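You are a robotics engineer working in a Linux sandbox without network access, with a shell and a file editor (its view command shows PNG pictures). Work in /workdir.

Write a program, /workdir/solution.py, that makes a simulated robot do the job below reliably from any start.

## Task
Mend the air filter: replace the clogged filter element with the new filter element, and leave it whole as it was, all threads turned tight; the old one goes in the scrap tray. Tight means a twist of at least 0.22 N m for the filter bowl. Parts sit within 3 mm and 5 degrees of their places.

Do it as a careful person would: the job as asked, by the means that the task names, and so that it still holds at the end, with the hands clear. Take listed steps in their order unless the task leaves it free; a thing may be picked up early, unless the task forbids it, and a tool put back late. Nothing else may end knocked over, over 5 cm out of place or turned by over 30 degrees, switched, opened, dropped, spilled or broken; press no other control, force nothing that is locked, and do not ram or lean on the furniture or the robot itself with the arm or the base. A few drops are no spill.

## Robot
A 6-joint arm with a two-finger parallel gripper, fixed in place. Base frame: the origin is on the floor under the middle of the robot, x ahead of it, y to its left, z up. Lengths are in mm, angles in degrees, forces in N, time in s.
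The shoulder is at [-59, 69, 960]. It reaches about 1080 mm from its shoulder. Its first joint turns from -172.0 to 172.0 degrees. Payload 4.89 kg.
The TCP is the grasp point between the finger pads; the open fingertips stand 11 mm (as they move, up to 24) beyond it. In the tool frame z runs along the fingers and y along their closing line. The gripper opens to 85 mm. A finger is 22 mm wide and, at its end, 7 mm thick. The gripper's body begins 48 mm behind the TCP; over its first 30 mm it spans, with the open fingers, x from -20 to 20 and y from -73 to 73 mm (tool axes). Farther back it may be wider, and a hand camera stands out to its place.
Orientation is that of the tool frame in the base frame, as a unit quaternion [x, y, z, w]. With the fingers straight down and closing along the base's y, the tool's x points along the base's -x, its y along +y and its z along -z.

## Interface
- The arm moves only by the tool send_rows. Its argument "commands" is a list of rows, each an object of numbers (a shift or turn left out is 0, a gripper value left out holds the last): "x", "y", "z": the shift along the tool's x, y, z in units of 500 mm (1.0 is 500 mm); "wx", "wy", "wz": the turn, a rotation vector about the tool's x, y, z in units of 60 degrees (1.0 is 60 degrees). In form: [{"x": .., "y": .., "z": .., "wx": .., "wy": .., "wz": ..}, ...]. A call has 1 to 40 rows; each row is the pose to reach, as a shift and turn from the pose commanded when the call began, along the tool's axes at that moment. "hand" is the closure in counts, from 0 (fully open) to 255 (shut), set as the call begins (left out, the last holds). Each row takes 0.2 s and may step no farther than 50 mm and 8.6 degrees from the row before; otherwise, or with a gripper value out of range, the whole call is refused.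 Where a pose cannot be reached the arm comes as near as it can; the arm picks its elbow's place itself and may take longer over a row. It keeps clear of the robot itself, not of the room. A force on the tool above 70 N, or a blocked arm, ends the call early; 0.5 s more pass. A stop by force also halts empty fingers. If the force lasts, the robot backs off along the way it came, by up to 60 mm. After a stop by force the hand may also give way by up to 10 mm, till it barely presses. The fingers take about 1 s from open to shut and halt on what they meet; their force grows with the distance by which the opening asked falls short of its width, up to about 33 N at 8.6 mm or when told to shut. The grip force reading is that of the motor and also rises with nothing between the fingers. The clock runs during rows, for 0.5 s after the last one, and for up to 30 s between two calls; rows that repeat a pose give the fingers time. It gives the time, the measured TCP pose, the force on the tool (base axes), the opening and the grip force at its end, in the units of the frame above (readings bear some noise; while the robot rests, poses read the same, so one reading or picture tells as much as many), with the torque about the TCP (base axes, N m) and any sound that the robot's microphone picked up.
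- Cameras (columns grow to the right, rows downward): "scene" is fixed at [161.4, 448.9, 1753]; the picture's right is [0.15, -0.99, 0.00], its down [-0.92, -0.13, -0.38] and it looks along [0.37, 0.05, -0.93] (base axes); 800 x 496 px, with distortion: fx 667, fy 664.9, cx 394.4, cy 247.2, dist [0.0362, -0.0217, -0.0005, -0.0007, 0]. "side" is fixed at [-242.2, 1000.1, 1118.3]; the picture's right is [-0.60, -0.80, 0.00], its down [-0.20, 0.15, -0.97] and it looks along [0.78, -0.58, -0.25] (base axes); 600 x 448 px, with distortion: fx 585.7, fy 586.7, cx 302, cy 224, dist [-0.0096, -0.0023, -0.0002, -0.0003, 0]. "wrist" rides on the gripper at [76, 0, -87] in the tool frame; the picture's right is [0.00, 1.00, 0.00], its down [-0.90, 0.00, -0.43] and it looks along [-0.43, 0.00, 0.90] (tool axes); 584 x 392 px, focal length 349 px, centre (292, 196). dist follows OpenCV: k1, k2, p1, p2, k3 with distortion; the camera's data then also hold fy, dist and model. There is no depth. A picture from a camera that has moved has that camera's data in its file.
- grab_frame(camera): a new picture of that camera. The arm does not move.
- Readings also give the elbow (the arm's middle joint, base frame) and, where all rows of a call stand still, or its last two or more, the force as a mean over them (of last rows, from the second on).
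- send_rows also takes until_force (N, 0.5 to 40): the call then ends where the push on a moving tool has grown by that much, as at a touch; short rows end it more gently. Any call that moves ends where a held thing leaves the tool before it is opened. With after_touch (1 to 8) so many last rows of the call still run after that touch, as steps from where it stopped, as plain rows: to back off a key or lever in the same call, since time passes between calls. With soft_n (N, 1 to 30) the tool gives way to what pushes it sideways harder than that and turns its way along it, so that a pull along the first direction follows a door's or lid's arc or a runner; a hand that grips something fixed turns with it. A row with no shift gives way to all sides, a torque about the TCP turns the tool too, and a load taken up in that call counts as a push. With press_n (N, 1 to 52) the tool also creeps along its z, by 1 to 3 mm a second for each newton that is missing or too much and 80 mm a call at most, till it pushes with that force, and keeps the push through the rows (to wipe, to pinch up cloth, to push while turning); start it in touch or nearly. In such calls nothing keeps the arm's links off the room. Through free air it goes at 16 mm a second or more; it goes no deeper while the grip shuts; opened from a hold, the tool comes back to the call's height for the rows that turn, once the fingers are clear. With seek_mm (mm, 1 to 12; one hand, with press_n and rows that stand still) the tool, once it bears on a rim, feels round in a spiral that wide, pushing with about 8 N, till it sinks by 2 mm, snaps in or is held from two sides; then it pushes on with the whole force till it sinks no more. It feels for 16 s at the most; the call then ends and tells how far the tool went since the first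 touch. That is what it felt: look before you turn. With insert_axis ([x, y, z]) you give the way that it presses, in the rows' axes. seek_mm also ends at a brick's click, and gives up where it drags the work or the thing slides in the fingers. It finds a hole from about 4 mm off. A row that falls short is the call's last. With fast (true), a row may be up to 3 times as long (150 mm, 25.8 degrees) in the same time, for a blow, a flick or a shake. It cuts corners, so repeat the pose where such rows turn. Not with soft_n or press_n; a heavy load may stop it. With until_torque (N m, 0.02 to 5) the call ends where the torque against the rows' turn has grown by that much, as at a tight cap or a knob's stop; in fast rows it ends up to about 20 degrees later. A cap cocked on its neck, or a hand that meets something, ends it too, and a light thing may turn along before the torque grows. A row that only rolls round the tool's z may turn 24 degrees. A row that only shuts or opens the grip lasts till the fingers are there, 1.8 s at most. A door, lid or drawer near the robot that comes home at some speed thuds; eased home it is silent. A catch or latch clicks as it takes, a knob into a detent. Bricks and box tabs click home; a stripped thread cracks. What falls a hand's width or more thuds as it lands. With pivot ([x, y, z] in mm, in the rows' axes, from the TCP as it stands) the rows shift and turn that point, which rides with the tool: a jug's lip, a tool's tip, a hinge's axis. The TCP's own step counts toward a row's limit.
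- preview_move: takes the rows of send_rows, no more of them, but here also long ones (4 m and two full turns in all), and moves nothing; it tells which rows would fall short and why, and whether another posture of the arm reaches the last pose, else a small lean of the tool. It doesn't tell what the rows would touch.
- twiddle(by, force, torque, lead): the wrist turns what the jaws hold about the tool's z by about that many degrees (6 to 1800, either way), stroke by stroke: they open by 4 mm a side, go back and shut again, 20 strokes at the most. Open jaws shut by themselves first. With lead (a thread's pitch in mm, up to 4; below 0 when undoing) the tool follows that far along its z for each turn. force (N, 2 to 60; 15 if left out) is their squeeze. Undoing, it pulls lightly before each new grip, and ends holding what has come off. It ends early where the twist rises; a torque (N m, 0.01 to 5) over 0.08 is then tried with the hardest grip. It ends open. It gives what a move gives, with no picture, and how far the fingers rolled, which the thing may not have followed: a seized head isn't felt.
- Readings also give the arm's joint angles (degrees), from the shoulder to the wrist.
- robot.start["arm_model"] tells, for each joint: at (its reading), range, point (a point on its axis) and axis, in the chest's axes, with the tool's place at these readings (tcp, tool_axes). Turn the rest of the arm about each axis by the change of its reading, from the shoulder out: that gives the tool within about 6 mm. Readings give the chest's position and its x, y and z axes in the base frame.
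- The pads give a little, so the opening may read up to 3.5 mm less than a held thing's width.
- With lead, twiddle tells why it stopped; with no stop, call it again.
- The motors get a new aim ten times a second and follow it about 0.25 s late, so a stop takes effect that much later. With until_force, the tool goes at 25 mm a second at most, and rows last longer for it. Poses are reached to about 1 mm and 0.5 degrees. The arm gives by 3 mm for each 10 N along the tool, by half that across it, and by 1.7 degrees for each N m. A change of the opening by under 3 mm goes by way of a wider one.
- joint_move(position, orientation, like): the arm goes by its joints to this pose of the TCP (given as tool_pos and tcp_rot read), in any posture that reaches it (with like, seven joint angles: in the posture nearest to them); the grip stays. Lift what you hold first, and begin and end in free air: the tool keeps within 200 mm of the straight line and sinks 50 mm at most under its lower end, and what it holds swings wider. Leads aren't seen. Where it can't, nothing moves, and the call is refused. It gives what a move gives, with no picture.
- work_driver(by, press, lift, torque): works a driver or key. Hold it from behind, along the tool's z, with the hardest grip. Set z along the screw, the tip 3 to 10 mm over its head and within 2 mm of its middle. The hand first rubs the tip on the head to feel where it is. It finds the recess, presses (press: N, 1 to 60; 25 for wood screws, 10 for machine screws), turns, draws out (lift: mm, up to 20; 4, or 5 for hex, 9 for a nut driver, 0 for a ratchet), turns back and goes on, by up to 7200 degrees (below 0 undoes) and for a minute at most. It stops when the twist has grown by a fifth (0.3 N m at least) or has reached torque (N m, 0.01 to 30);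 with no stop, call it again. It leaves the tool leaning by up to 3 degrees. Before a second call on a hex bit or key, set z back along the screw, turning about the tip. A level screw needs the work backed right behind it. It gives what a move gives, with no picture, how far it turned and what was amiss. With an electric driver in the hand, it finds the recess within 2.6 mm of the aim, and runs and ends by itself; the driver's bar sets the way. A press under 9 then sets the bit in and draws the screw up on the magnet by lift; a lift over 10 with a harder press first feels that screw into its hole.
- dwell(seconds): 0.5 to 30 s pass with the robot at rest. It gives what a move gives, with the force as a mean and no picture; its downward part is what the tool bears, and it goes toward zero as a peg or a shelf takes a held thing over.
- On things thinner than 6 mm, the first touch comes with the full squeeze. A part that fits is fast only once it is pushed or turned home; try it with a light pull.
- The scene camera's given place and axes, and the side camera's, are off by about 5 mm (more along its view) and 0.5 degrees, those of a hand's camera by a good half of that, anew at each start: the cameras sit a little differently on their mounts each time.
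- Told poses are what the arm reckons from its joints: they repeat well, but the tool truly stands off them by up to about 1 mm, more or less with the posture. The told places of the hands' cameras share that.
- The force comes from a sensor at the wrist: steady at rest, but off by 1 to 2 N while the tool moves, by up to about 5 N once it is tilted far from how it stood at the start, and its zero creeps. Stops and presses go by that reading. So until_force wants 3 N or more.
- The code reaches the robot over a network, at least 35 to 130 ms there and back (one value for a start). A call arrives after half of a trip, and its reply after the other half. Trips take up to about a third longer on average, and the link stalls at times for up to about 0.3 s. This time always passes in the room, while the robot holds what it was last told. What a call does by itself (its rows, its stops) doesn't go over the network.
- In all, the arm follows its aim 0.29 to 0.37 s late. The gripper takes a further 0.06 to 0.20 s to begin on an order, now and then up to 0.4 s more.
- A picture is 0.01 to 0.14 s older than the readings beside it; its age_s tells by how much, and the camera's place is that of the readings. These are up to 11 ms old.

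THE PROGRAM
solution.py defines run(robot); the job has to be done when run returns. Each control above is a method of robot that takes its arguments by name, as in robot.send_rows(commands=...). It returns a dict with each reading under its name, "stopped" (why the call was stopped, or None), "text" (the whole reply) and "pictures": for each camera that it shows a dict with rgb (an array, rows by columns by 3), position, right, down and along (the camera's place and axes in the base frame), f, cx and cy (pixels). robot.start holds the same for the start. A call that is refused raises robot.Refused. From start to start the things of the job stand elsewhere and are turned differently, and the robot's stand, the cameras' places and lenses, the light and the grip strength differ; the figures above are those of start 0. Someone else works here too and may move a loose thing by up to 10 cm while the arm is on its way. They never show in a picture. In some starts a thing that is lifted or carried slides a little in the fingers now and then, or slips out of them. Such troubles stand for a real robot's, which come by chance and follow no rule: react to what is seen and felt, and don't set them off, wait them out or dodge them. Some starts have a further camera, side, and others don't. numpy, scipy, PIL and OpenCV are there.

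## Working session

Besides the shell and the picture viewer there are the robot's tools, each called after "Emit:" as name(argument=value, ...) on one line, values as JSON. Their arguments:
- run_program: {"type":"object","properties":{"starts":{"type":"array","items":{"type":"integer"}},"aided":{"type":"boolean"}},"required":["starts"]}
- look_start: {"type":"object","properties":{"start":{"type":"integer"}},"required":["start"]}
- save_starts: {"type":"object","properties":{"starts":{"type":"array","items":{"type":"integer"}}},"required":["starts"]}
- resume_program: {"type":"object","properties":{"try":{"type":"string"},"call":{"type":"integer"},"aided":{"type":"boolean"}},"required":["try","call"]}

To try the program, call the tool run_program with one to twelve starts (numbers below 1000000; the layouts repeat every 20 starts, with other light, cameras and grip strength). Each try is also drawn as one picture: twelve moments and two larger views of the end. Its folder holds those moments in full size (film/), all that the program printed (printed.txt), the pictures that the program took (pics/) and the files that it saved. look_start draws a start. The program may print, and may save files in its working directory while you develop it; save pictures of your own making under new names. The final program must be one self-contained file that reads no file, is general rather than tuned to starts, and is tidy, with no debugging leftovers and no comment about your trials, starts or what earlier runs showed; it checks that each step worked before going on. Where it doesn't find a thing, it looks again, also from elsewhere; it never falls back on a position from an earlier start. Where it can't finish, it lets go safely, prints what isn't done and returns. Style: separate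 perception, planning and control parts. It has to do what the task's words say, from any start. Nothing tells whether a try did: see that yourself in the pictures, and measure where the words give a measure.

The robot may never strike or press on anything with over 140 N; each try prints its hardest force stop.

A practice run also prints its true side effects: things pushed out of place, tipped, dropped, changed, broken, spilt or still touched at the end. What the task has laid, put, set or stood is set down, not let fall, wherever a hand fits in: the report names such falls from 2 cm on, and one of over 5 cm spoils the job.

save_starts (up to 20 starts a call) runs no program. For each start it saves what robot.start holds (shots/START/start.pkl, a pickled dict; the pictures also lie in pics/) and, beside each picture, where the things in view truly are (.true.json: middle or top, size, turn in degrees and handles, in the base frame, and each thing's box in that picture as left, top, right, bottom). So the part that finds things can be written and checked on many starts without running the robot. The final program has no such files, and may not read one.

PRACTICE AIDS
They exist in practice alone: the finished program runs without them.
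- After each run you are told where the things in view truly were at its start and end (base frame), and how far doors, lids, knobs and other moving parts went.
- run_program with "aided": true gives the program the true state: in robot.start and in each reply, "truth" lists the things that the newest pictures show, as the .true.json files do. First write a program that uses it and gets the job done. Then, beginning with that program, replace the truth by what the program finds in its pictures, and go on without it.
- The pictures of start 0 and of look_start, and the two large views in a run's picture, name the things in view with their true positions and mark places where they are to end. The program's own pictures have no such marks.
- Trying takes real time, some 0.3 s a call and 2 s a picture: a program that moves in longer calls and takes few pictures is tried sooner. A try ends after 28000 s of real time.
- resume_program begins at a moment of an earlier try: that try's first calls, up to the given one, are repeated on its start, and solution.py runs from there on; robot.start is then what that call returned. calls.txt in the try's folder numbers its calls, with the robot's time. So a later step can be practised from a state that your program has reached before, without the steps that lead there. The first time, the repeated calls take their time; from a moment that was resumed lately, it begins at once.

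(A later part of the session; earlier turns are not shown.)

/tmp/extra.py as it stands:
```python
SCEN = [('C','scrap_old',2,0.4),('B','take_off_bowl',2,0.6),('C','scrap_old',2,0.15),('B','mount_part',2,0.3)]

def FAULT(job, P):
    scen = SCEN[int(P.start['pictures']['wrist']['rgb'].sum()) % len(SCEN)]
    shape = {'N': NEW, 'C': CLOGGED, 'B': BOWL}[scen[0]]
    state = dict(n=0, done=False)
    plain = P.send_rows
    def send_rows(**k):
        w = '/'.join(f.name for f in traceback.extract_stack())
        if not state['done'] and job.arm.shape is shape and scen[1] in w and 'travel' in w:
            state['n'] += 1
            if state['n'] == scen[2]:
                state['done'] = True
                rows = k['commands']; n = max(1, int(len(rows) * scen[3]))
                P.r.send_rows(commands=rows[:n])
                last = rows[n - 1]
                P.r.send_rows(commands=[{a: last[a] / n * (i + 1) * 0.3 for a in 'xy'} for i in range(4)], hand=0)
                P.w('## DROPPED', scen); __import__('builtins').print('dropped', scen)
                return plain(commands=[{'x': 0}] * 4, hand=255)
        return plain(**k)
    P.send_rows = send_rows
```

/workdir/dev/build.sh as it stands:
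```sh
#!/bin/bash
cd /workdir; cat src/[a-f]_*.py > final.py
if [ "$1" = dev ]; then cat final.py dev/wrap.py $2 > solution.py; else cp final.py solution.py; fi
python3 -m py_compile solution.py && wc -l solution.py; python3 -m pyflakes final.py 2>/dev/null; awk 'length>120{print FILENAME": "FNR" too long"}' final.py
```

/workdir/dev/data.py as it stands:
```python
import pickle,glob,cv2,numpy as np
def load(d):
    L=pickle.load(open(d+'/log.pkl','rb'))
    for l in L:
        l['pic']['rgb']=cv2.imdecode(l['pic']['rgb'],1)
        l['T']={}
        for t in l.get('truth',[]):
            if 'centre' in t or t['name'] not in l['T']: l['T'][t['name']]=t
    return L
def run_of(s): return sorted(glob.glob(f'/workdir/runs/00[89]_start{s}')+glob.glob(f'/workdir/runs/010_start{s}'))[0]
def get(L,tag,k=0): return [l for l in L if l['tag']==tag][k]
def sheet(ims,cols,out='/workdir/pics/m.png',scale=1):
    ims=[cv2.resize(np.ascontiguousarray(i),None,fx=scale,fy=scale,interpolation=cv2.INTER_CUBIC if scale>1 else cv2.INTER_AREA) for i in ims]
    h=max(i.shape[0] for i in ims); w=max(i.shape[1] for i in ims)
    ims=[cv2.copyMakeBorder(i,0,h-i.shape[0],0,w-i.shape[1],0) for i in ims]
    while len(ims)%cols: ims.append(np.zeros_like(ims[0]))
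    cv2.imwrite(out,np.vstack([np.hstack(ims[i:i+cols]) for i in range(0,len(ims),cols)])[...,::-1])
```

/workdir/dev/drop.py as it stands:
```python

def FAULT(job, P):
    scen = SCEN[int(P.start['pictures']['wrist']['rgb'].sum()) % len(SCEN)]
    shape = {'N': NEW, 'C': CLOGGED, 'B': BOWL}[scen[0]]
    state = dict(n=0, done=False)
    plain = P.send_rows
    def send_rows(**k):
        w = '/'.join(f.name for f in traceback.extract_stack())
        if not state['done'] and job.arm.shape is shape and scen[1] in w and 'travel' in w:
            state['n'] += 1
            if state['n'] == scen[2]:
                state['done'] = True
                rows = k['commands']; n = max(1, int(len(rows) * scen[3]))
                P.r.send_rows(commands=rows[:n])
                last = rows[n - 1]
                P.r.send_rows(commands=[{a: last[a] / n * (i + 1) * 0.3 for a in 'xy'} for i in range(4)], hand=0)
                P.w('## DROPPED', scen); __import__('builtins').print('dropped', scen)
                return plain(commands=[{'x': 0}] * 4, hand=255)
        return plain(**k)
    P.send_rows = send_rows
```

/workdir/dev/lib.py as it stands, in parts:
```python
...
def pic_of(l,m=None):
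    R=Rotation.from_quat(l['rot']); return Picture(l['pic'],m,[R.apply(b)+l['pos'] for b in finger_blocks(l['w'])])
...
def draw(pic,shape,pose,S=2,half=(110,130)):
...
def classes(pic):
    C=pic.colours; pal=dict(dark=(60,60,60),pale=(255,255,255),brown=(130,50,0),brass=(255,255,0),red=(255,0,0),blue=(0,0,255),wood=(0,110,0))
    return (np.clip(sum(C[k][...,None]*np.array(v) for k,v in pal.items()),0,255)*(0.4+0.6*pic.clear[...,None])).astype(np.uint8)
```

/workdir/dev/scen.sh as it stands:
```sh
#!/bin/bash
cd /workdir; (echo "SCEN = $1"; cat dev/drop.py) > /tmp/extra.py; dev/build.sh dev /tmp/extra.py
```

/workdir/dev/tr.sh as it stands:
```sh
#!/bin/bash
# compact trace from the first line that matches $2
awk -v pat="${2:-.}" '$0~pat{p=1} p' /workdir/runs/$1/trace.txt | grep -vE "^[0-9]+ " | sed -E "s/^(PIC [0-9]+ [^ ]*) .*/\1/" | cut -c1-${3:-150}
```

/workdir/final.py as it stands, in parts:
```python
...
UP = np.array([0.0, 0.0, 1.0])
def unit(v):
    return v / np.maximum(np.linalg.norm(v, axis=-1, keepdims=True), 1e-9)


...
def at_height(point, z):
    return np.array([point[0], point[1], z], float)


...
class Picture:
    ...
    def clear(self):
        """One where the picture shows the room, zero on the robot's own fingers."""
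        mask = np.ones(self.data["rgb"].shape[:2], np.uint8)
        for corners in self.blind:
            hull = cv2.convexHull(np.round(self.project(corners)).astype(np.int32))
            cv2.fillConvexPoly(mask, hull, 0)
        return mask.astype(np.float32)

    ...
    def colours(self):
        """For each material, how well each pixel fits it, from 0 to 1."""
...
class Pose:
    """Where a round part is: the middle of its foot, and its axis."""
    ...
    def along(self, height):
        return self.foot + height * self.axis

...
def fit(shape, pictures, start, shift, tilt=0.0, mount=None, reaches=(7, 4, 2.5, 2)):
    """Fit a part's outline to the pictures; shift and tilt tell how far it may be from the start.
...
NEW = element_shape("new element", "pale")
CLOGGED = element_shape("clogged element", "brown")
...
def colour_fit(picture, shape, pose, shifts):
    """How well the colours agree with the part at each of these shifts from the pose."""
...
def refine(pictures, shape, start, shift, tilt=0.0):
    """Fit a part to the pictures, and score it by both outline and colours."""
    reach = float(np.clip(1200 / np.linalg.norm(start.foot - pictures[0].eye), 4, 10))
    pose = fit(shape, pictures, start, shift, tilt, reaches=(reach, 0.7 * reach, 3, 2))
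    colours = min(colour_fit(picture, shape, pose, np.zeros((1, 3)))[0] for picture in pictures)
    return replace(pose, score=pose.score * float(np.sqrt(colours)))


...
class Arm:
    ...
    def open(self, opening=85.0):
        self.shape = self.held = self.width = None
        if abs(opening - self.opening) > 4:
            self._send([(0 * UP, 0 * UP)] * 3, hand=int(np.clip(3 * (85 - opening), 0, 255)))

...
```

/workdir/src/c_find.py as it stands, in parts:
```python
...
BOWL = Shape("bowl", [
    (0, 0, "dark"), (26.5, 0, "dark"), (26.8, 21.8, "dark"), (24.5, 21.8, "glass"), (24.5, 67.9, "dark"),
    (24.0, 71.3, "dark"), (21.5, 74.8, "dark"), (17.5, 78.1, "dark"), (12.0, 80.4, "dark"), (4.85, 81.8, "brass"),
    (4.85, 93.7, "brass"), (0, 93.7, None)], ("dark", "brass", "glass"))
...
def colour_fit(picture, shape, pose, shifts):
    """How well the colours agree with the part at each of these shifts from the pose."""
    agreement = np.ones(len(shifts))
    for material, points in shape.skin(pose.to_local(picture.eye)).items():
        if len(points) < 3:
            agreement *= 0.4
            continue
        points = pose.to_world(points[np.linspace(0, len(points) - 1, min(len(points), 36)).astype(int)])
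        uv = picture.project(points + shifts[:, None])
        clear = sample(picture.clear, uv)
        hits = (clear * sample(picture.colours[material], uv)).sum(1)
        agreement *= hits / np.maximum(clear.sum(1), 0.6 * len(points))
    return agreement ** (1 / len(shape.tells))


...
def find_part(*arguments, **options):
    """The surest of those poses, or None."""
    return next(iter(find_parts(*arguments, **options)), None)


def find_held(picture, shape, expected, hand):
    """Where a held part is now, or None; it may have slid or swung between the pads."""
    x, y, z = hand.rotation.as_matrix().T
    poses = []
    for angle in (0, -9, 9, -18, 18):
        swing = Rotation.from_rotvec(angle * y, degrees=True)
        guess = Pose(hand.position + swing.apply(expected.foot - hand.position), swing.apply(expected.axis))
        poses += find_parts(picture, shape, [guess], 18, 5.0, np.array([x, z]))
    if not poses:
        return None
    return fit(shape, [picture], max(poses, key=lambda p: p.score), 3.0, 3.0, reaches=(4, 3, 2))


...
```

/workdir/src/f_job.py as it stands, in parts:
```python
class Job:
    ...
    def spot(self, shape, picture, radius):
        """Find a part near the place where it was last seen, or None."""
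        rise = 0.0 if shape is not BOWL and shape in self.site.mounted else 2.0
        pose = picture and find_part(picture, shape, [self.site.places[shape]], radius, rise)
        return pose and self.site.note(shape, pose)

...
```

```bash
cd /workdir && show(){ awk '/DROPPED/{p=1} p' runs/$1/trace.txt | grep -E "^[0-9]+ .*(feel|close|pull)|^PIC|^ |^#" | grep -v "look_at/travel" | sed -E 's/pick_up_fallen\/fetch\///; s/\/send_rows//; s/ j6=[^ ]*//; s/Tz=[^ ]* //; s/: the force on.*//' | sed -E "s/\{.*('$2': [^)]*\)).*/\1/" | cut -c1-165 | head -$3; }; show 014_start36 filb 42; echo; show 014_start37 filb 50
```

```text
## DROPPED ('B', 'mount_part', 2, 0.3)
## Setback: the bowl has slipped out of the fingers.
## Next: pick up what has fallen.
PIC 33 locate/look_at/look 'filb': ([451.0, -478.0, 766.0], 93)
    find_parts bowl: None 0.2s
PIC 34 locate/search/overviews/look_at/look 'filb': ([451.0, -478.0, 766.0], 93)
    find_parts bowl: None 0.5s
    find_parts bowl: None 0.4s
    find_parts bowl: foot [ 491.7 -454.3  767.8] tilt 93.2 score 0.75 err [ 0.7 -0.5 -0.8] 8.5s
PIC 35 locate/search/look_at/look 'filb': ([451.0, -478.0, 766.0], 93)
PIC 36 locate_free_spot/overviews/look_at/look 'filb': ([451.0, -478.0, 766.0], 93)
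PIC 37 locate_free_spot/overviews/look_at/look 'filb': ([451.0, -478.0, 766.0], 93)
PIC 38 locate/look_at/look 'filb': ([451.0, -478.0, 766.0], 93)
    find_parts bowl: foot [ 491.9 -454.2  767.8] tilt 92.7 score 0.75 err [ 0.6 -0.  -0.3] 0.4s
322 take/enclose/travel/move n=13 p=[455.3, -475.9, 891.4] F=[1.4, -0.3, 0.8] w=85.1 
326 take/enclose/travel/feel n=7 p=[454.8, -476.0, 839.1] F=[1.2, 0.6, 0.6] w=85.1 
327 take/enclose/open n=3 p=[454.7, -476.0, 839.1] F=[0.9, 0.9, 0.8] w=81.1 
PIC 39 take/enclose/look 'filb': ([451.0, -478.0, 766.0], 93)
    find_parts bowl: foot [ 491.9 -454.2  768. ] tilt 93.5 score 0.63 err [ 0.8 -0.3 -0.9] 0.1s
328 take/enclose/settle/move n=2 p=[455.0, -476.2, 838.3] F=[0.7, 1.1, 0.6] w=81.1 
332 take/enclose/feel n=9 p=[455.2, -476.6, 778.4] F=[0.8, 1.1, 1.1] w=81.1 
PIC 40 take/enclose/look 'filb': ([451.0, -478.0, 766.0], 93)
    find_parts bowl: foot [ 492.1 -454.2  768. ] tilt 93.5 score 0.69 err [ 0.9 -0.2 -0.9] 0.1s
334 take/close n=5 p=[455.3, -476.7, 778.5] F=[1.0, 0.1, 0.9] w=47.1 
336 take/pull/feel n=7 p=[455.3, -476.4, 786.4] F=[0.6, 0.5, 0.2] w=47.1 
345 put_aside/set_down/travel/feel n=12 p=[461.4, -347.2, 816.5] F=[0.3, 0.8, 0.9] w=47.1 
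PIC 41 put_aside/set_down/check_hold/look 'filb': ([458.0, -349.0, 803.0], 92)
    find_held bowl: foot [ 497.7 -323.7  804.3] tilt 92.5 score 0.77 err [ 0.8 -0.6 -0.8] 0.5s
347 put_aside/set_down/travel/feel n=2 p=[459.4, -345.6, 818.3] F=[0.2, 0.5, 0.0] w=47.1 
353 put_aside/set_down/lower/feel n=21 p=[460.3, -345.6, 778.6] F=[0.7, 0.7, 0.3] w=47.1 ['stopped in row 18
PIC 42 put_aside/set_down/check_hold/look 'filb': ([457.0, -348.0, 765.0], 92)
    find_held bowl: foot [ 496.1 -321.8  766.6] tilt 92.6 score 0.80 err [ 0.4 -0.1 -0.5] 0.5s
357 take/enclose/travel/move n=5 p=[459.3, -345.9, 892.1] F=[0.8, 1.1, 0.7] w=75.6 
360 take/enclose/travel/move n=9 p=[411.4, -379.7, 891.6] F=[0.9, 0.8, 1.6] w=75.6 
364 take/enclose/travel/feel n=10 p=[411.6, -379.4, 807.1] F=[1.2, 0.4, 0.6] w=75.6 
366 take/enclose/open n=3 p=[411.6, -379.4, 807.1] F=[1.5, 0.3, 0.7] w=81.5 
PIC 43 take/enclose/look 'filb': ([458.0, -350.0, 766.0], 93)
    find_parts bowl: foot [ 497.  -324.   768.2] tilt 93.0 score 0.75 err [ 0.2 -0.2 -0.2] 0.2s
367 take/enclose/travel/feel n=2 p=[411.4, -381.6, 808.0] F=[1.7, 0.9, 2.1] w=81.5 
368 take/enclose/settle/move n=2 p=[411.4, -381.6, 808.1] F=[1.4, 0.9, 1.6] w=81.5 
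369 take/enclose/settle/move n=2 p=[412.3, -381.4, 807.2] F=[1.7, 0.6, 1.5] w=81.5 
373 take/enclose/feel n=9 p=[452.9, -353.5, 774.0] F=[2.0, 0.8, 0.3] w=81.5 

## DROPPED ('B', 'take_off_bowl', 2, 0.6)
## Setback: the bowl has slipped out of the fingers.
## Next: pick up what has fallen.
PIC 14 locate/look_at/look 'filb': ([557.0, 398.0, 766.0], 93)
    find_parts bowl: None 0.1s
PIC 15 locate/search/overviews/look_at/look 'filb': ([557.0, 398.0, 766.0], 93)
    find_parts bowl: None 0.3s
    find_parts bowl: None 0.3s
    find_parts bowl: foot [511.4 405.9 765.8] tilt 92.1 score 0.60 err [ 0.7  1.2 -1.9] 6.7s
PIC 16 locate/search/look_at/look 'filb': ([557.0, 398.0, 766.0], 93)
PIC 17 locate_free_spot/overviews/look_at/look 'filb': ([557.0, 398.0, 766.0], 93)
PIC 18 locate_free_spot/overviews/look_at/look 'filb': ([557.0, 398.0, 766.0], 93)
PIC 19 locate/look_at/look 'filb': ([557.0, 398.0, 766.0], 93)
    find_parts bowl: foot [510.2 405.2 767.8] tilt 92.7 score 0.65 err [-0.5  0.6 -0.5] 0.6s
189 take/enclose/travel/move n=6 p=[552.5, 399.1, 892.0] F=[0.2, 0.6, 0.2] w=85.1 
192 take/enclose/travel/feel n=7 p=[553.3, 399.3, 838.9] F=[-0.1, 0.5, 0.4] w=85.1 
193 take/enclose/open n=3 p=[553.5, 399.1, 838.9] F=[0.1, 0.6, 0.6] w=81.2 
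PIC 20 take/enclose/look 'filb': ([557.0, 398.0, 766.0], 93)
    find_parts bowl: foot [510.1 405.1 768.4] tilt 92.7 score 0.68 err [-0.6  0.4  0.1] 0.3s
195 take/enclose/settle/move n=2 p=[552.5, 398.8, 839.1] F=[-0.1, 0.7, 0.2] w=81.2 
198 take/enclose/feel n=9 p=[552.5, 398.7, 779.9] F=[0.4, 0.2, 0.3] w=81.2 
PIC 21 take/enclose/look 'filb': ([557.0, 398.0, 766.0], 93)
    find_parts bowl: foot [509.8 405.1 768.4] tilt 93.1 score 0.59 err [-0.9  0.4 -0.1] 0.1s
201 take/close n=5 p=[552.5, 398.6, 780.0] F=[0.3, 0.4, 0.2] w=47.3 
203 take/pull/feel n=7 p=[552.3, 398.7, 787.7] F=[0.3, 0.7, -0.7] w=47.3 
## Setback: the bowl has slipped out of the fingers.
## Next: pick up what has fallen.
PIC 22 locate/look_at/look 'filb': ([588.0, 255.0, 766.0], 93)
    find_parts bowl: None 0.1s
PIC 23 locate/search/overviews/look_at/look 'filb': ([588.0, 255.0, 766.0], 93)
    find_parts bowl: None 0.3s
    find_parts bowl: None 0.2s
    find_parts bowl: foot [618.9 217.9 764.3] tilt 94.3 score 0.72 err [ 3.1  0.4 -5.2] 7.5s
    find_parts bowl: foot [732.8 329.6 765.4] tilt 91.0 score 0.48 err [190.8  83.4  -1.5] 7.5s
PIC 24 locate/search/look_at/look 'filb': ([588.0, 255.0, 766.0], 93)
PIC 25 locate_free_spot/overviews/look_at/look 'filb': ([588.0, 255.0, 766.0], 93)
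PIC 26 locate_free_spot/overviews/look_at/look 'filb': ([588.0, 255.0, 766.0], 93)
PIC 27 locate/look_at/look 'filb': ([588.0, 255.0, 766.0], 93)
    find_parts bowl: foot [616.5 218.7 768.6] tilt 93.3 score 0.78 err [ 0.3  1.  -0.2] 0.4s
243 take/enclose/travel/move n=10 p=[590.5, 252.4, 892.4] F=[0.0, 0.3, 0.2] w=85.1 
246 take/enclose/travel/feel n=7 p=[590.8, 253.6, 838.8] F=[0.2, 0.1, 0.4] w=85.1 
247 take/enclose/open n=3 p=[590.8, 253.6, 838.8] F=[-0.2, 0.2, 0.4] w=81.2 
PIC 28 take/enclose/look 'filb': ([588.0, 255.0, 766.0], 93)
    find_parts bowl: foot [616.  218.6 768.4] tilt 93.2 score 0.73 err [-0.3  0.8 -0.2] 0.2s
248 take/enclose/settle/move n=2 p=[589.5, 253.3, 838.7] F=[0.5, 0.5, 0.1] w=81.2 
249 take/enclose/settle/move n=2 p=[590.3, 252.2, 838.7] F=[0.1, 0.4, 0.0] w=81.2 
253 take/enclose/feel n=9 p=[590.1, 252.9, 779.4] F=[-0.3, 0.6, 0.2] w=81.2 
PIC 29 take/enclose/look 'filb': ([588.0, 255.0, 766.0], 93)
    find_parts bowl: foot [615.7 218.7 768. ] tilt 92.9 score 0.78 err [-0.6  1.  -0.4] 0.1s
255 take/close n=5 p=[590.2, 252.9, 779.6] F=[0.1, 0.7, 0.2] w=47.5 
```

```bash
cd /workdir && grep -A4 "^203 " runs/014_start37/trace.txt | cut -c1-400; grep -n -B3 "has slipped" runs/014_start37/trace.txt | tail -4 | cut -c1-400; dev/tr.sh 014_start36 "PIC 44" | head -12;  dev/tr.sh 014_start37 "PIC 29" | head -14; dev/tr.sh 014_start40 DROPPED | head -60 | sed 's/pick_up_fallen\/fetch\///'; cat > /tmp/v.py <<'EOF'
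exec(open('/workdir/dev/lib.py').read())
A=load('/workdir/runs/014_start36'); B=load('/workdir/runs/014_start37')
sheet([A[i]['pic']['rgb'] for i in (40,43,44)]+[B[i]['pic']['rgb'] for i in (21,32,33)],3,scale=0.85)
EOF
python3 /tmp/v.py
```

```text
203 pick_up_fallen/fetch/take/pull/feel/send_rows n=7 p=[552.3, 398.7, 787.7] j6=34.9 F=[0.3, 0.7, -0.7] Tz=0.0 w=47.3 
204 pick_up_fallen/fetch/put_aside/set_down/travel/move/send_rows n=5 p=[552.2, 398.9, 924.6] j6=34.9 F=[-0.3, 0.3, -0.6] Tz=-0.01 w=47.3 
207 pick_up_fallen/fetch/put_aside/set_down/travel/move/send_rows n=9 p=[428.2, 357.7, 924.1] j6=85.4 F=[-0.9, 0.6, 0.2] Tz=-0.01 w=0.0 ['heard: thud', 'stopped in row 9: the held thing left the tool; the commanded pose is ']
## Setback: the bowl has slipped out of the fingers.
209 recover/open/send_rows n=3 p=[428.7, 357.3, 924.0] j6=85.6 F=[-0.1, 0.5, 0.4] Tz=-0.01 w=85.1 
588-894 pick_up_fallen/fetch/take/pull/feel/send_rows n=7 p=[488.5, 350.0, 786.6] j6=-88.6 F=[0.2, 0.4, -0.7] Tz=0.0 w=47.3 
589-896 pick_up_fallen/fetch/put_aside/set_down/travel/move/send_rows n=5 p=[488.3, 350.1, 925.6] j6=-88.6 F=[0.5, 0.1, -0.8] Tz=0.0 w=47.3 
590-898 pick_up_fallen/fetch/put_aside/set_down/travel/move/send_rows n=8 p=[607.4, 470.8, 924.1] j6=-89.2 F=[1.5, 0.8, -1.2] Tz=0.02 w=0.0 ['heard: thud', 'stopped in row 7: the held thing left the tool; the commanded pose is ']
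591:## Setback: the bowl has slipped out of the fingers.
PIC 44 pick_up_fallen/fetch/take/enclose/look
    find_parts bowl: None 0.0s
## Setback: the fingers did not get round the bowl.
## Next: pick up what has fallen.
PIC 45 pick_up_fallen/fetch/locate/look_at/look
    find_parts bowl: foot [ 496.9 -323.7  769.2] tilt 93.5 score 0.75 err [0.1 0.2 0.4] 0.4s
PIC 46 pick_up_fallen/fetch/locate_free_spot/overviews/look_at/look
PIC 47 pick_up_fallen/fetch/locate_free_spot/overviews/look_at/look
PIC 48 pick_up_fallen/fetch/locate/look_at/look
    find_parts bowl: foot [ 496.7 -323.5  769.6] tilt 93.6 score 0.75 err [-0.   0.3  0.6] 0.4s
PIC 49 pick_up_fallen/fetch/take/enclose/look
    find_parts bowl: foot [ 496.7 -324.5  768.5] tilt 93.0 score 0.78 err [-0.1 -0.6  0. ] 0.2s
PIC 29 pick_up_fallen/fetch/take/enclose/look
    find_parts bowl: foot [615.7 218.7 768. ] tilt 92.9 score 0.78 err [-0.6  1.  -0.4] 0.1s
PIC 30 pick_up_fallen/fetch/put_aside/set_down/check_hold/look
    find_held bowl: foot [466.  388.7 805.4] tilt 91.2 score 0.71 err [-0.   0.3  0.5] 0.7s
PIC 31 pick_up_fallen/fetch/put_aside/set_down/check_hold/look
    find_held bowl: foot [465.5 388.9 767. ] tilt 91.6 score 0.75 err [-0.   0.3  0.8] 0.7s
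PIC 32 pick_up_fallen/fetch/take/enclose/look
    find_parts bowl: foot [470.8 390.7 768.3] tilt 93.2 score 0.70 err [-0.2 -0.  -0.3] 0.2s
PIC 33 pick_up_fallen/fetch/take/enclose/look
    find_parts bowl: None 0.0s
## Setback: the fingers did not get round the bowl.
## Next: pick up what has fallen.
PIC 34 pick_up_fallen/fetch/locate/look_at/look
    find_parts bowl: foot [470.8 390.8 767.9] tilt 92.4 score 0.68 err [-0.2 -0.  -0.1] 0.4s
## DROPPED ('C', 'scrap_old', 2, 0.15)
## Setback: the clogged element has slipped out of the fingers.
## Next: pick up what has fallen.
PIC 19 locate/look_at/look
    find_parts clogged element: None 0.7s
PIC 20 locate/search/overviews/look_at/look
    find_parts clogged element: None 1.0s
    find_parts clogged element: None 0.8s
    find_parts clogged element: foot [415.9 637.7 754.8] tilt 88.4 score 0.71 err [1.9 0.8 0.3] 6.5s
    find_parts clogged element: foot [377.3 650.5 753. ] tilt 88.6 score 0.66 err [ 1.3  1.3 -1.5] 6.5s
PIC 21 locate/search/look_at/look
PIC 22 locate_free_spot/overviews/look_at/look
PIC 23 locate_free_spot/overviews/look_at/look
PIC 24 locate/look_at/look
    find_parts clogged element: foot [415.3 637.8 753.1] tilt 89.0 score 0.80 err [ 1.3  1.  -1.6] 0.3s
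PIC 25 take/enclose/look
    find_parts clogged element: foot [414.7 638.1 753.2] tilt 87.4 score 0.74 err [ 0.6  0.9 -0.9] 0.2s
PIC 26 take/enclose/look
    find_parts clogged element: foot [415.  638.2 753. ] tilt 87.5 score 0.67 err [ 0.9  0.9 -1.2] 0.1s
PIC 27 put_aside/set_down/check_hold/look
    find_held clogged element: foot [448.7 415.8 789.6] tilt 87.7 score 0.79 err [ 0.7  0.8 -0.6] 0.5s
PIC 28 put_aside/set_down/check_hold/look
    find_held clogged element: foot [448.5 415.1 753.4] tilt 87.6 score 0.76 err [-0.2  0.3 -0.7] 0.6s
PIC 29 take/enclose/look
    find_parts clogged element: foot [448.3 414.6 754.5] tilt 89.2 score 0.51 err [1.1 0.2 0.8] 0.3s
PIC 30 take/enclose/look
    find_parts clogged element: None 0.1s
## Setback: the fingers did not get round the clogged element.
## Next: pick up what has fallen.
PIC 31 locate/look_at/look
    find_parts clogged element: foot [448.4 415.3 752.7] tilt 87.4 score 0.79 err [ 1.   0.7 -0.4] 0.9s
PIC 32 locate_free_spot/overviews/look_at/look
PIC 33 locate_free_spot/overviews/look_at/look
PIC 34 locate/look_at/look
    find_parts clogged element: foot [448.4 415.2 752.5] tilt 87.6 score 0.80 err [ 1.   0.6 -0.6] 0.8s
PIC 35 take/enclose/look
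    find_parts clogged element: foot [448.1 415.2 753.1] tilt 87.5 score 0.79 err [ 0.6  0.5 -0. ] 0.3s
PIC 36 take/enclose/look
    find_parts clogged element: foot [448.4 415.5 752.7] tilt 87.6 score 0.74 err [ 0.8  0.8 -0.5] 0.1s
PIC 37 put_aside/set_down/check_hold/look
    find_held clogged element: foot [670.4 418.  789.8] tilt 87.5 score 0.79 err [ 0.2 -0.3 -1.3] 0.6s
PIC 38 put_aside/set_down/check_hold/look
    find_held clogged element: foot [669.4 418.1 752.9] tilt 87.0 score 0.76 err [-0.4 -0.   0. ] 0.5s
PIC 39 take/enclose/look
    find_parts clogged element: foot [669.3 418.1 752.8] tilt 88.0 score 0.58 err [ 0.2  0.4 -0.5] 0.5s
PIC 40 take/enclose/look
    find_parts clogged element: None 0.1s
## Setback: the fingers did not get round the clogged element.
## Next: pick up what has fallen.
PIC 41 locate/look_at/look
    find_parts clogged element: foot [669.8 417.9 752.4] tilt 87.5 score 0.82 err [ 0.3 -0.  -0.7] 0.4s
PIC 42 locate_free_spot/overviews/look_at/look
PIC 43 locate_free_spot/overviews/look_at/look
PIC 44 locate/look_at/look
    find_parts clogged element: foot [669.8 418.1 752.4] tilt 87.5 score 0.79 err [ 0.3  0.2 -0.7] 0.4s
PIC 45 take/enclose/look
    find_parts clogged element: foot [669.6 418.1 752.9] tilt 87.2 score 0.79 err [-0.   0.1 -0.1] 0.2s
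PIC 46 take/enclose/look
    find_parts clogged element: foot [669.5 418.2 753.4] tilt 88.6 score 0.70 err [-0.1  0.3 -0.2] 0.1s
PIC 47 put_aside/set_down/check_hold/look
```

View /workdir/pics/m.png

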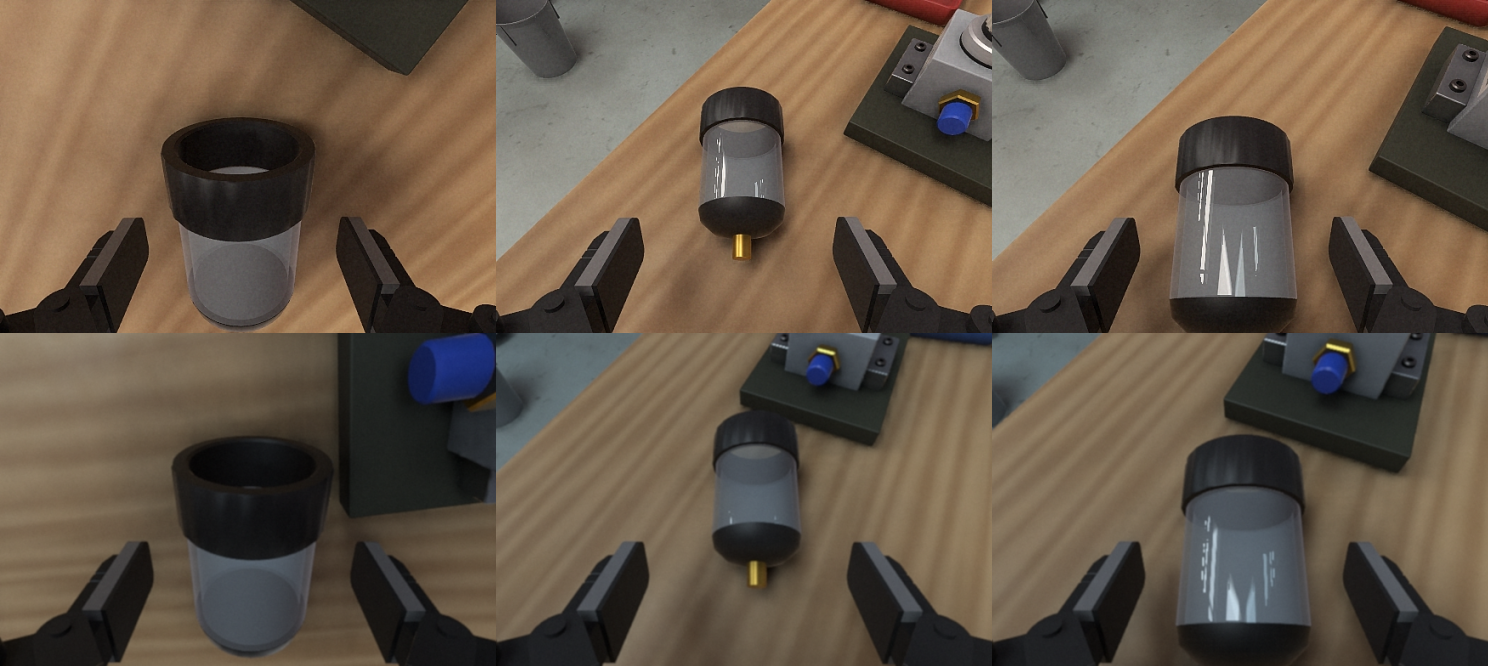

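```bash
cd /workdir && cat > /tmp/v.py <<'EOF'
exec(open('/workdir/dev/lib.py').read())
np.set_printoptions(precision=1,suppress=True)
A=load('/workdir/runs/014_start40'); B=load('/workdir/runs/013_start32')
ims=[]
for L,S,n,i in ((A,CLOGGED,'clogged filter element',29),(A,CLOGGED,'clogged filter element',30),(A,CLOGGED,'clogged filter element',40),(B,NEW,'new filter element',45)):
    pic=pic_of(L[i],L[i]['mount']); c=np.array(L[i]['T'][n]['centre']); ax=-unit(at_height(pic.axes[2]*0+Rotation.from_quat(L[i]['rot']).apply(UP),0))
    T=Pose(c-20*ax,ax); p=refine([pic],S,T,(3,3,2),12); e=fit(S,[pic],T,(3,3,2),12)
    print(i,p.score,e.score,colour_fit(pic,S,e,np.zeros((1,3))),e.along(20)-c,e.tilt)
    ims+=[draw(pic,S,p,S=2,half=(110,110)),cv2.resize(classes(pic)[172:392,182:402],None,fx=2,fy=2)]
sheet(ims,4,scale=0.8)
EOF
python3 /tmp/v.py
```

```text
29 0.5325787812095485 0.7799907259507917 [0.5] [1.1 0.2 0.8] 89.27985621548636
30 0.4712834822941208 0.6786776248721088 [0.5] [0.9 0.2 0.5] 88.83941251283706
40 0.5563847449016557 0.767947457908174 [0.5] [0.1 0.4 0.3] 88.91344571079742
45 0.45768967591466453 0.6424561643473828 [0.5] [-0.1  0.4  0.1] 89.23874655398268
```

View /workdir/pics/m.png

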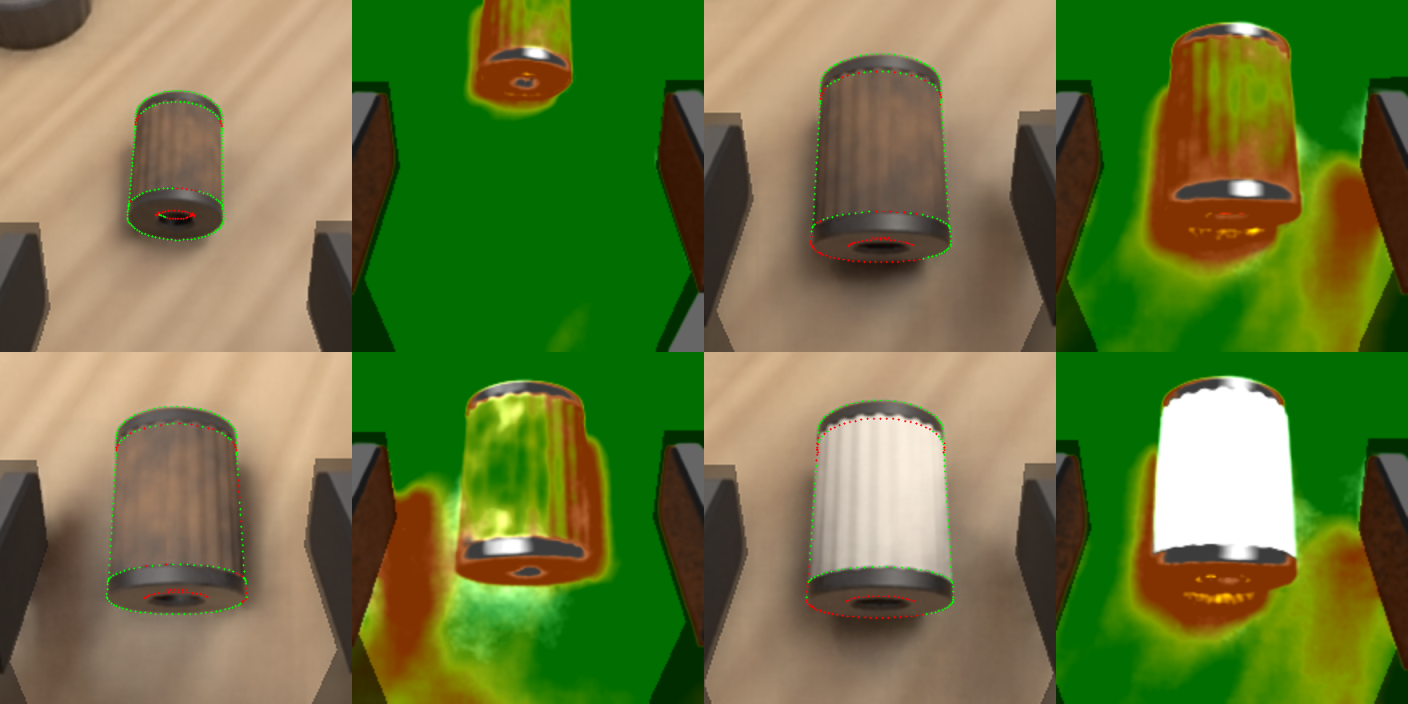

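```bash
cd /workdir && python3 - <<'EOF'
def sub(f,a,b):
    s=open(f).read(); assert s.count(a)==1,(f,a,s.count(a)); open(f,'w').write(s.replace(a,b))
sub('src/c_find.py','''        agreement *= hits / np.maximum(clear.sum(1), 0.6 * len(points))
''','''        unseen = np.maximum(0.6 * len(points) - clear.sum(1), 0)
        agreement *= (hits + 0.25 * unseen) / (clear.sum(1) + unseen)
''')
sub('src/c_find.py','''def find_held(''','''def confirm(picture, shape, pose, rise):
    """The part's pose if its outline shows just where it is expected, whatever the light does to its colours."""
    pose = fit(shape, [picture], pose, (3, 3, rise), 12.0 * pose.lying)
    return pose if pose.score > 0.58 else None


def find_held(''')
sub('src/f_job.py','''        rise = 0.0 if shape is not BOWL and shape in self.site.mounted else 2.0
        pose = picture and find_part(picture, shape, [self.site.places[shape]], radius, rise)
''','''        known = self.site.places[shape]
        rise = 0.0 if shape is not BOWL and shape in self.site.mounted else 2.0
        pose = picture and (find_part(picture, shape, [known], radius, rise) or confirm(picture, shape, known, rise))
''')
EOF
dev/scen.sh "[('C','scrap_old',2,0.4),('N','mount_part',2,0.7),('C','scrap_old',2,0.7),('N','mount_part',2,0.95)]"
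```

```text
1423 solution.py
```

Emit:
run_program(starts=[41,42,43,44,45,46,47,48], aided=true)

```text
start 41: the program ran to its end; ended at 664 s after 338 calls; force stops 0; side effects: none; picture: runs/015_start41/film.png
truly, at the start (base frame, mm): new filter element middle [524.0, 676.0, 764.0], turned 151.0 degrees; filter bowl middle [440.0, 505.0, 847.0], turned -90.0 degrees; clogged filter element middle [440.0, 505.0, 830.0], turned -90.0 degrees; scrap tray top [365.0, 670.0, 744.0], turned -90.0 degrees; red filter middle [596.0, 80.0, 753.0], turned -90.0 degrees; filter stand middle [440.0, 505.0, 792.0], turned -90.0 degrees
truly, at the end (base frame, mm): new filter element middle [440.0, 505.0, 830.0], turned 176.0 degrees; filter bowl middle [440.0, 505.0, 847.0], turned -171.0 degrees; clogged filter element middle [365.0, 671.0, 764.0], turned -79.0 degrees; scrap tray top [365.0, 670.0, 744.0], turned -90.0 degrees; scrap tray middle [365.0, 670.0, 750.0], turned -90.0 degrees; filter stand middle [440.0, 505.0, 792.0], turned -90.0 degrees; spares tray middle [556.0, 664.0, 750.0], turned -79.0 degrees; folded blue t-shirt middle [464.0, 931.0, 769.0], turned -89.0 degrees; folded blue t-shirt middle [481.0, 936.0, 749.0], turned -91.0 degrees
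dropped ('N', 'mount_part', 2, 0.95)
Setback: the new element has slipped out of the fingers.
Setback: the new element has slipped out of the fingers.
Setback: the new element stopped +8 mm from its place.
Setback: the new element stopped +10 mm from its place.
The bowl is tight at 0.35 N m.
The air filter is mended.

start 42: the program ran to its end; ended at 508 s after 300 calls; force stops 0; side effects: element old was dropped, not set down; picture: runs/015_start42/film.png
truly, at the start (base frame, mm): new filter element middle [589.0, 615.0, 764.0], turned 170.0 degrees; filter bowl middle [490.0, 505.0, 847.0], turned -90.0 degrees; clogged filter element middle [490.0, 505.0, 830.0], turned -90.0 degrees; scrap tray top [415.0, 670.0, 744.0], turned -90.0 degrees; filter stand middle [490.0, 505.0, 792.0], turned -90.0 degrees
truly, at the end (base frame, mm): new filter element middle [589.0, 615.0, 764.0], turned 170.0 degrees; filter bowl middle [491.0, 346.0, 787.0], turned 160.0 degrees; clogged filter element middle [490.0, 592.0, 754.0], turned -10.0 degrees; scrap tray top [415.0, 670.0, 744.0], turned -90.0 degrees; filter stand middle [490.0, 505.0, 792.0], turned -90.0 degrees; spares tray middle [572.0, 653.0, 750.0], turned -93.0 degrees; scrap tray middle [415.0, 670.0, 750.0], turned -90.0 degrees; leaflet middle [794.0, 391.0, 873.0], turned -100.0 degrees; folded blue t-shirt middle [514.0, 931.0, 769.0], turned -89.0 degrees; folded blue t-shirt middle [531.0, 936.0, 749.0], turned -91.0 degrees
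dropped ('C', 'scrap_old', 2, 0.4)
Setback: the clogged element has slipped out of the fingers.
Setback: the clogged element is no longer where it was.
Setback: the clogged element is no longer where it was.
Setback: the clogged element is no longer where it was.
Setback: the fingers did not get round the clogged element.
Setback: the clogged element is no longer where it was.
Setback: the clogged element is no longer where it was.
Setback: the clogged element is no longer where it was.
Setback: the clogged element is no longer where it was.
Setback: the clogged element is no longer where it was.
Setback: the clogged element is no longer where it was.
Setback: the clogged element is no longer where it was.
Setback: the clogged element is no longer where it was.
Setback: the clogged element is no longer where it was.
Not done: pick up what has fallen; put the clogged element in the scrap tray; fit the new element; put the bowl back on; screw the bowl tight; check the scrap tray.

start 43: the program ran to its end; ended at 456 s after 234 calls; force stops 0; side effects: none; picture: runs/015_start43/film.png
truly, at the start (base frame, mm): new filter element middle [543.0, 622.0, 764.0], turned 96.0 degrees; filter bowl middle [390.0, 505.0, 847.0], turned -90.0 degrees; clogged filter element middle [390.0, 505.0, 830.0], turned -90.0 degrees; scrap tray top [315.0, 670.0, 744.0], turned -90.0 degrees; filter stand middle [390.0, 505.0, 792.0], turned -90.0 degrees; leaflet middle [727.0, 418.0, 873.0], turned -102.0 degrees; spares tray middle [513.0, 580.0, 750.0], turned -89.0 degrees; red filter middle [546.0, 80.0, 753.0], turned -90.0 degrees; extension tube middle [620.0, 80.0, 756.0], turned -90.0 degrees; optics holder middle [620.0, 80.0, 745.0],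 turned -90.0 degrees; camera lens middle [694.0, 80.0, 789.0], turned -90.0 degrees; scrap tray middle [315.0, 670.0, 750.0], turned -90.0 degrees
truly, at the end (base frame, mm): new filter element middle [390.0, 505.0, 830.0], turned 95.0 degrees; filter bowl middle [390.0, 505.0, 847.0], turned -174.0 degrees; clogged filter element middle [315.0, 671.0, 764.0], turned -76.0 degrees; scrap tray top [315.0, 670.0, 744.0], turned -90.0 degrees; scrap tray middle [315.0, 670.0, 750.0], turned -90.0 degrees; filter stand middle [390.0, 505.0, 792.0], turned -90.0 degrees; spares tray middle [513.0, 581.0, 750.0], turned -89.0 degrees; folded blue t-shirt middle [414.0, 931.0, 769.0], turned -89.0 degrees; folded blue t-shirt middle [431.0, 936.0, 749.0], turned -91.0 degrees
dropped ('N', 'mount_part', 2, 0.95)
Setback: the new element has slipped out of the fingers.
The bowl is tight at 0.38 N m.
The air filter is mended.

start 44: the program ran to its end; ended at 813 s after 341 calls; force stops 0; side effects: none; picture: runs/015_start44/film.png
truly, at the start (base frame, mm): new filter element middle [459.0, 656.0, 764.0], turned -53.0 degrees; filter bowl middle [390.0, 505.0, 847.0], turned -90.0 degrees; clogged filter element middle [390.0, 505.0, 830.0], turned -90.0 degrees; scrap tray top [315.0, 670.0, 744.0], turned -90.0 degrees; red filter middle [546.0, 80.0, 753.0], turned -90.0 degrees; extension tube middle [620.0, 80.0, 756.0], turned -90.0 degrees; optics holder middle [620.0, 80.0, 745.0], turned -90.0 degrees; camera body middle [530.0, -35.0, 766.0], turned -90.0 degrees; camera lens middle [694.0, 80.0, 789.0], turned -90.0 degrees; filter stand middle [390.0, 505.0, 792.0], turned -90.0 degrees
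truly, at the end (base frame, mm): new filter element middle [391.0, 505.0, 830.0], turned -59.0 degrees; filter bowl middle [390.0, 505.0, 847.0], turned 178.0 degrees; clogged filter element middle [316.0, 669.0, 764.0], turned -141.0 degrees; scrap tray top [315.0, 670.0, 744.0], turned -90.0 degrees; scrap tray middle [315.0, 670.0, 750.0], turned -90.0 degrees; filter stand middle [390.0, 505.0, 792.0], turned -90.0 degrees; spares tray middle [473.0, 672.0, 750.0], turned -82.0 degrees; folded blue t-shirt middle [414.0, 931.0, 769.0], turned -89.0 degrees; folded blue t-shirt middle [431.0, 936.0, 749.0], turned -91.0 degrees
dropped ('C', 'scrap_old', 2, 0.4)
Setback: the clogged element has slipped out of the fingers.
Setback: the clogged element is nowhere to be seen.
Setback: the clogged element is nowhere to be seen.
Setback: the clogged element is nowhere to be seen.
The bowl is tight at 0.36 N m.
The air filter is mended.

start 45: the program ran to its end; ended at 647 s after 340 calls; force stops 0; side effects: none; picture: runs/015_start45/film.png
truly, at the start (base frame, mm): new filter element middle [631.0, 738.0, 764.0], turned 114.0 degrees; filter bowl middle [540.0, 555.0, 847.0], turned -90.0 degrees; clogged filter element middle [540.0, 555.0, 830.0], turned -90.0 degrees; scrap tray top [465.0, 720.0, 744.0], turned -90.0 degrees
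truly, at the end (base frame, mm): new filter element middle [540.0, 555.0, 830.0], turned 59.0 degrees; filter bowl middle [540.0, 555.0, 847.0], turned 179.0 degrees; clogged filter element middle [466.0, 720.0, 764.0], turned -78.0 degrees; scrap tray top [465.0, 720.0, 744.0], turned -90.0 degrees; scrap tray middle [465.0, 720.0, 750.0], turned -90.0 degrees; spares tray middle [612.0, 723.0, 750.0], turned -101.0 degrees; filter stand middle [540.0, 555.0, 792.0], turned -90.0 degrees; folded blue t-shirt middle [564.0, 981.0, 769.0], turned -89.0 degrees; folded blue t-shirt middle [581.0, 986.0, 749.0], turned -91.0 degrees
dropped ('N', 'mount_part', 2, 0.7)
Setback: the new element has slipped out of the fingers.
Setback: the fingers shut to 46 mm instead of 40 mm.
Setback: the fingers shut to 28 mm instead of 40 mm.
Setback: the arm fell short of a pose.
Setback: the fingers shut to 45 mm instead of 40 mm.
Setback: the fingers shut to 45 mm instead of 40 mm.
The bowl is tight at 0.40 N m.
The air filter is mended.

start 46: the program ran to its end; ended at 464 s after 227 calls; force stops 0; side effects: none; picture: runs/015_start46/film.png
truly, at the start (base frame, mm): new filter element middle [639.0, 626.0, 764.0], turned 81.0 degrees; filter bowl middle [540.0, 505.0, 847.0], turned -90.0 degrees; clogged filter element middle [540.0, 505.0, 830.0], turned -90.0 degrees; scrap tray top [465.0, 670.0, 744.0], turned -90.0 degrees; filter stand middle [540.0, 505.0, 792.0], turned -90.0 degrees; scrap tray middle [465.0, 670.0, 750.0], turned -90.0 degrees
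truly, at the end (base frame, mm): new filter element middle [540.0, 504.0, 830.0], turned 69.0 degrees; filter bowl middle [540.0, 505.0, 847.0], turned -178.0 degrees; clogged filter element middle [465.0, 670.0, 764.0], turned -77.0 degrees; scrap tray top [465.0, 670.0, 744.0], turned -90.0 degrees; scrap tray middle [465.0, 670.0, 750.0], turned -90.0 degrees; filter stand middle [540.0, 505.0, 792.0], turned -90.0 degrees; spares tray middle [629.0, 668.0, 750.0], turned -92.0 degrees; folded blue t-shirt middle [564.0, 931.0, 769.0], turned -89.0 degrees; folded blue t-shirt middle [581.0, 936.0, 749.0], turned -91.0 degrees
dropped ('N', 'mount_part', 2, 0.7)
Setback: the new element has slipped out of the fingers.
The bowl is tight at 0.35 N m.
The air filter is mended.

start 47: the program ran to its end; ended at 540 s after 271 calls; force stops 0; side effects: none; picture: runs/015_start47/film.png
truly, at the start (base frame, mm): new filter element middle [475.0, 579.0, 764.0], turned -37.0 degrees; filter bowl middle [440.0, 405.0, 847.0], turned -90.0 degrees; clogged filter element middle [440.0, 405.0, 830.0], turned -90.0 degrees; scrap tray top [365.0, 570.0, 744.0], turned -90.0 degrees; leaflet middle [727.0, 279.0, 873.0], turned -83.0 degrees; red filter middle [596.0, -20.0, 753.0], turned -90.0 degrees; filter stand middle [440.0, 405.0, 792.0], turned -90.0 degrees; extension tube middle [670.0, -20.0, 756.0], turned -90.0 degrees; optics holder middle [670.0, -20.0, 745.0], turned -90.0 degrees; camera lens middle [744.0, -20.0, 789.0], turned -90.0 degrees; camera body middle [580.0, -135.0, 766.0], turned -90.0 degrees
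truly, at the end (base frame, mm): new filter element middle [440.0, 405.0, 830.0], turned 18.0 degrees; filter bowl middle [440.0, 405.0, 847.0], turned -176.0 degrees; clogged filter element middle [365.0, 571.0, 764.0], turned -74.0 degrees; scrap tray top [365.0, 570.0, 744.0], turned -90.0 degrees; scrap tray middle [365.0, 570.0, 750.0], turned -90.0 degrees; spares tray middle [502.0, 571.0, 750.0], turned -93.0 degrees; filter stand middle [440.0, 405.0, 792.0], turned -90.0 degrees; folded blue t-shirt middle [464.0, 831.0, 769.0], turned -89.0 degrees; folded blue t-shirt middle [481.0, 836.0, 749.0], turned -91.0 degrees
dropped ('N', 'mount_part', 2, 0.95)
Setback: the new element has slipped out of the fingers.
The bowl is tight at 0.36 N m.
The air filter is mended.

start 48: the program ran to its end; ended at 439 s after 229 calls; force stops 0; side effects: none; picture: runs/015_start48/film.png
truly, at the start (base frame, mm): new filter element middle [602.0, 637.0, 764.0], turned 152.0 degrees; filter bowl middle [540.0, 455.0, 847.0], turned -90.0 degrees; clogged filter element middle [540.0, 455.0, 830.0], turned -90.0 degrees; scrap tray top [465.0, 620.0, 744.0], turned -90.0 degrees
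truly, at the end (base frame, mm): new filter element middle [540.0, 455.0, 830.0], turned 144.0 degrees; filter bowl middle [540.0, 455.0, 847.0], turned 174.0 degrees; clogged filter element middle [465.0, 621.0, 764.0], turned -149.0 degrees; scrap tray top [465.0, 620.0, 744.0], turned -90.0 degrees; scrap tray middle [465.0, 620.0, 750.0], turned -90.0 degrees; filter stand middle [540.0, 455.0, 792.0], turned -90.0 degrees; spares tray middle [634.0, 624.0, 750.0], turned -86.0 degrees; folded blue t-shirt middle [564.0, 881.0, 769.0], turned -89.0 degrees; folded blue t-shirt middle [581.0, 886.0, 749.0], turned -91.0 degrees
dropped ('C', 'scrap_old', 2, 0.4)
Setback: the clogged element has slipped out of the fingers.
The bowl is tight at 0.39 N m.
The air filter is mended.
```

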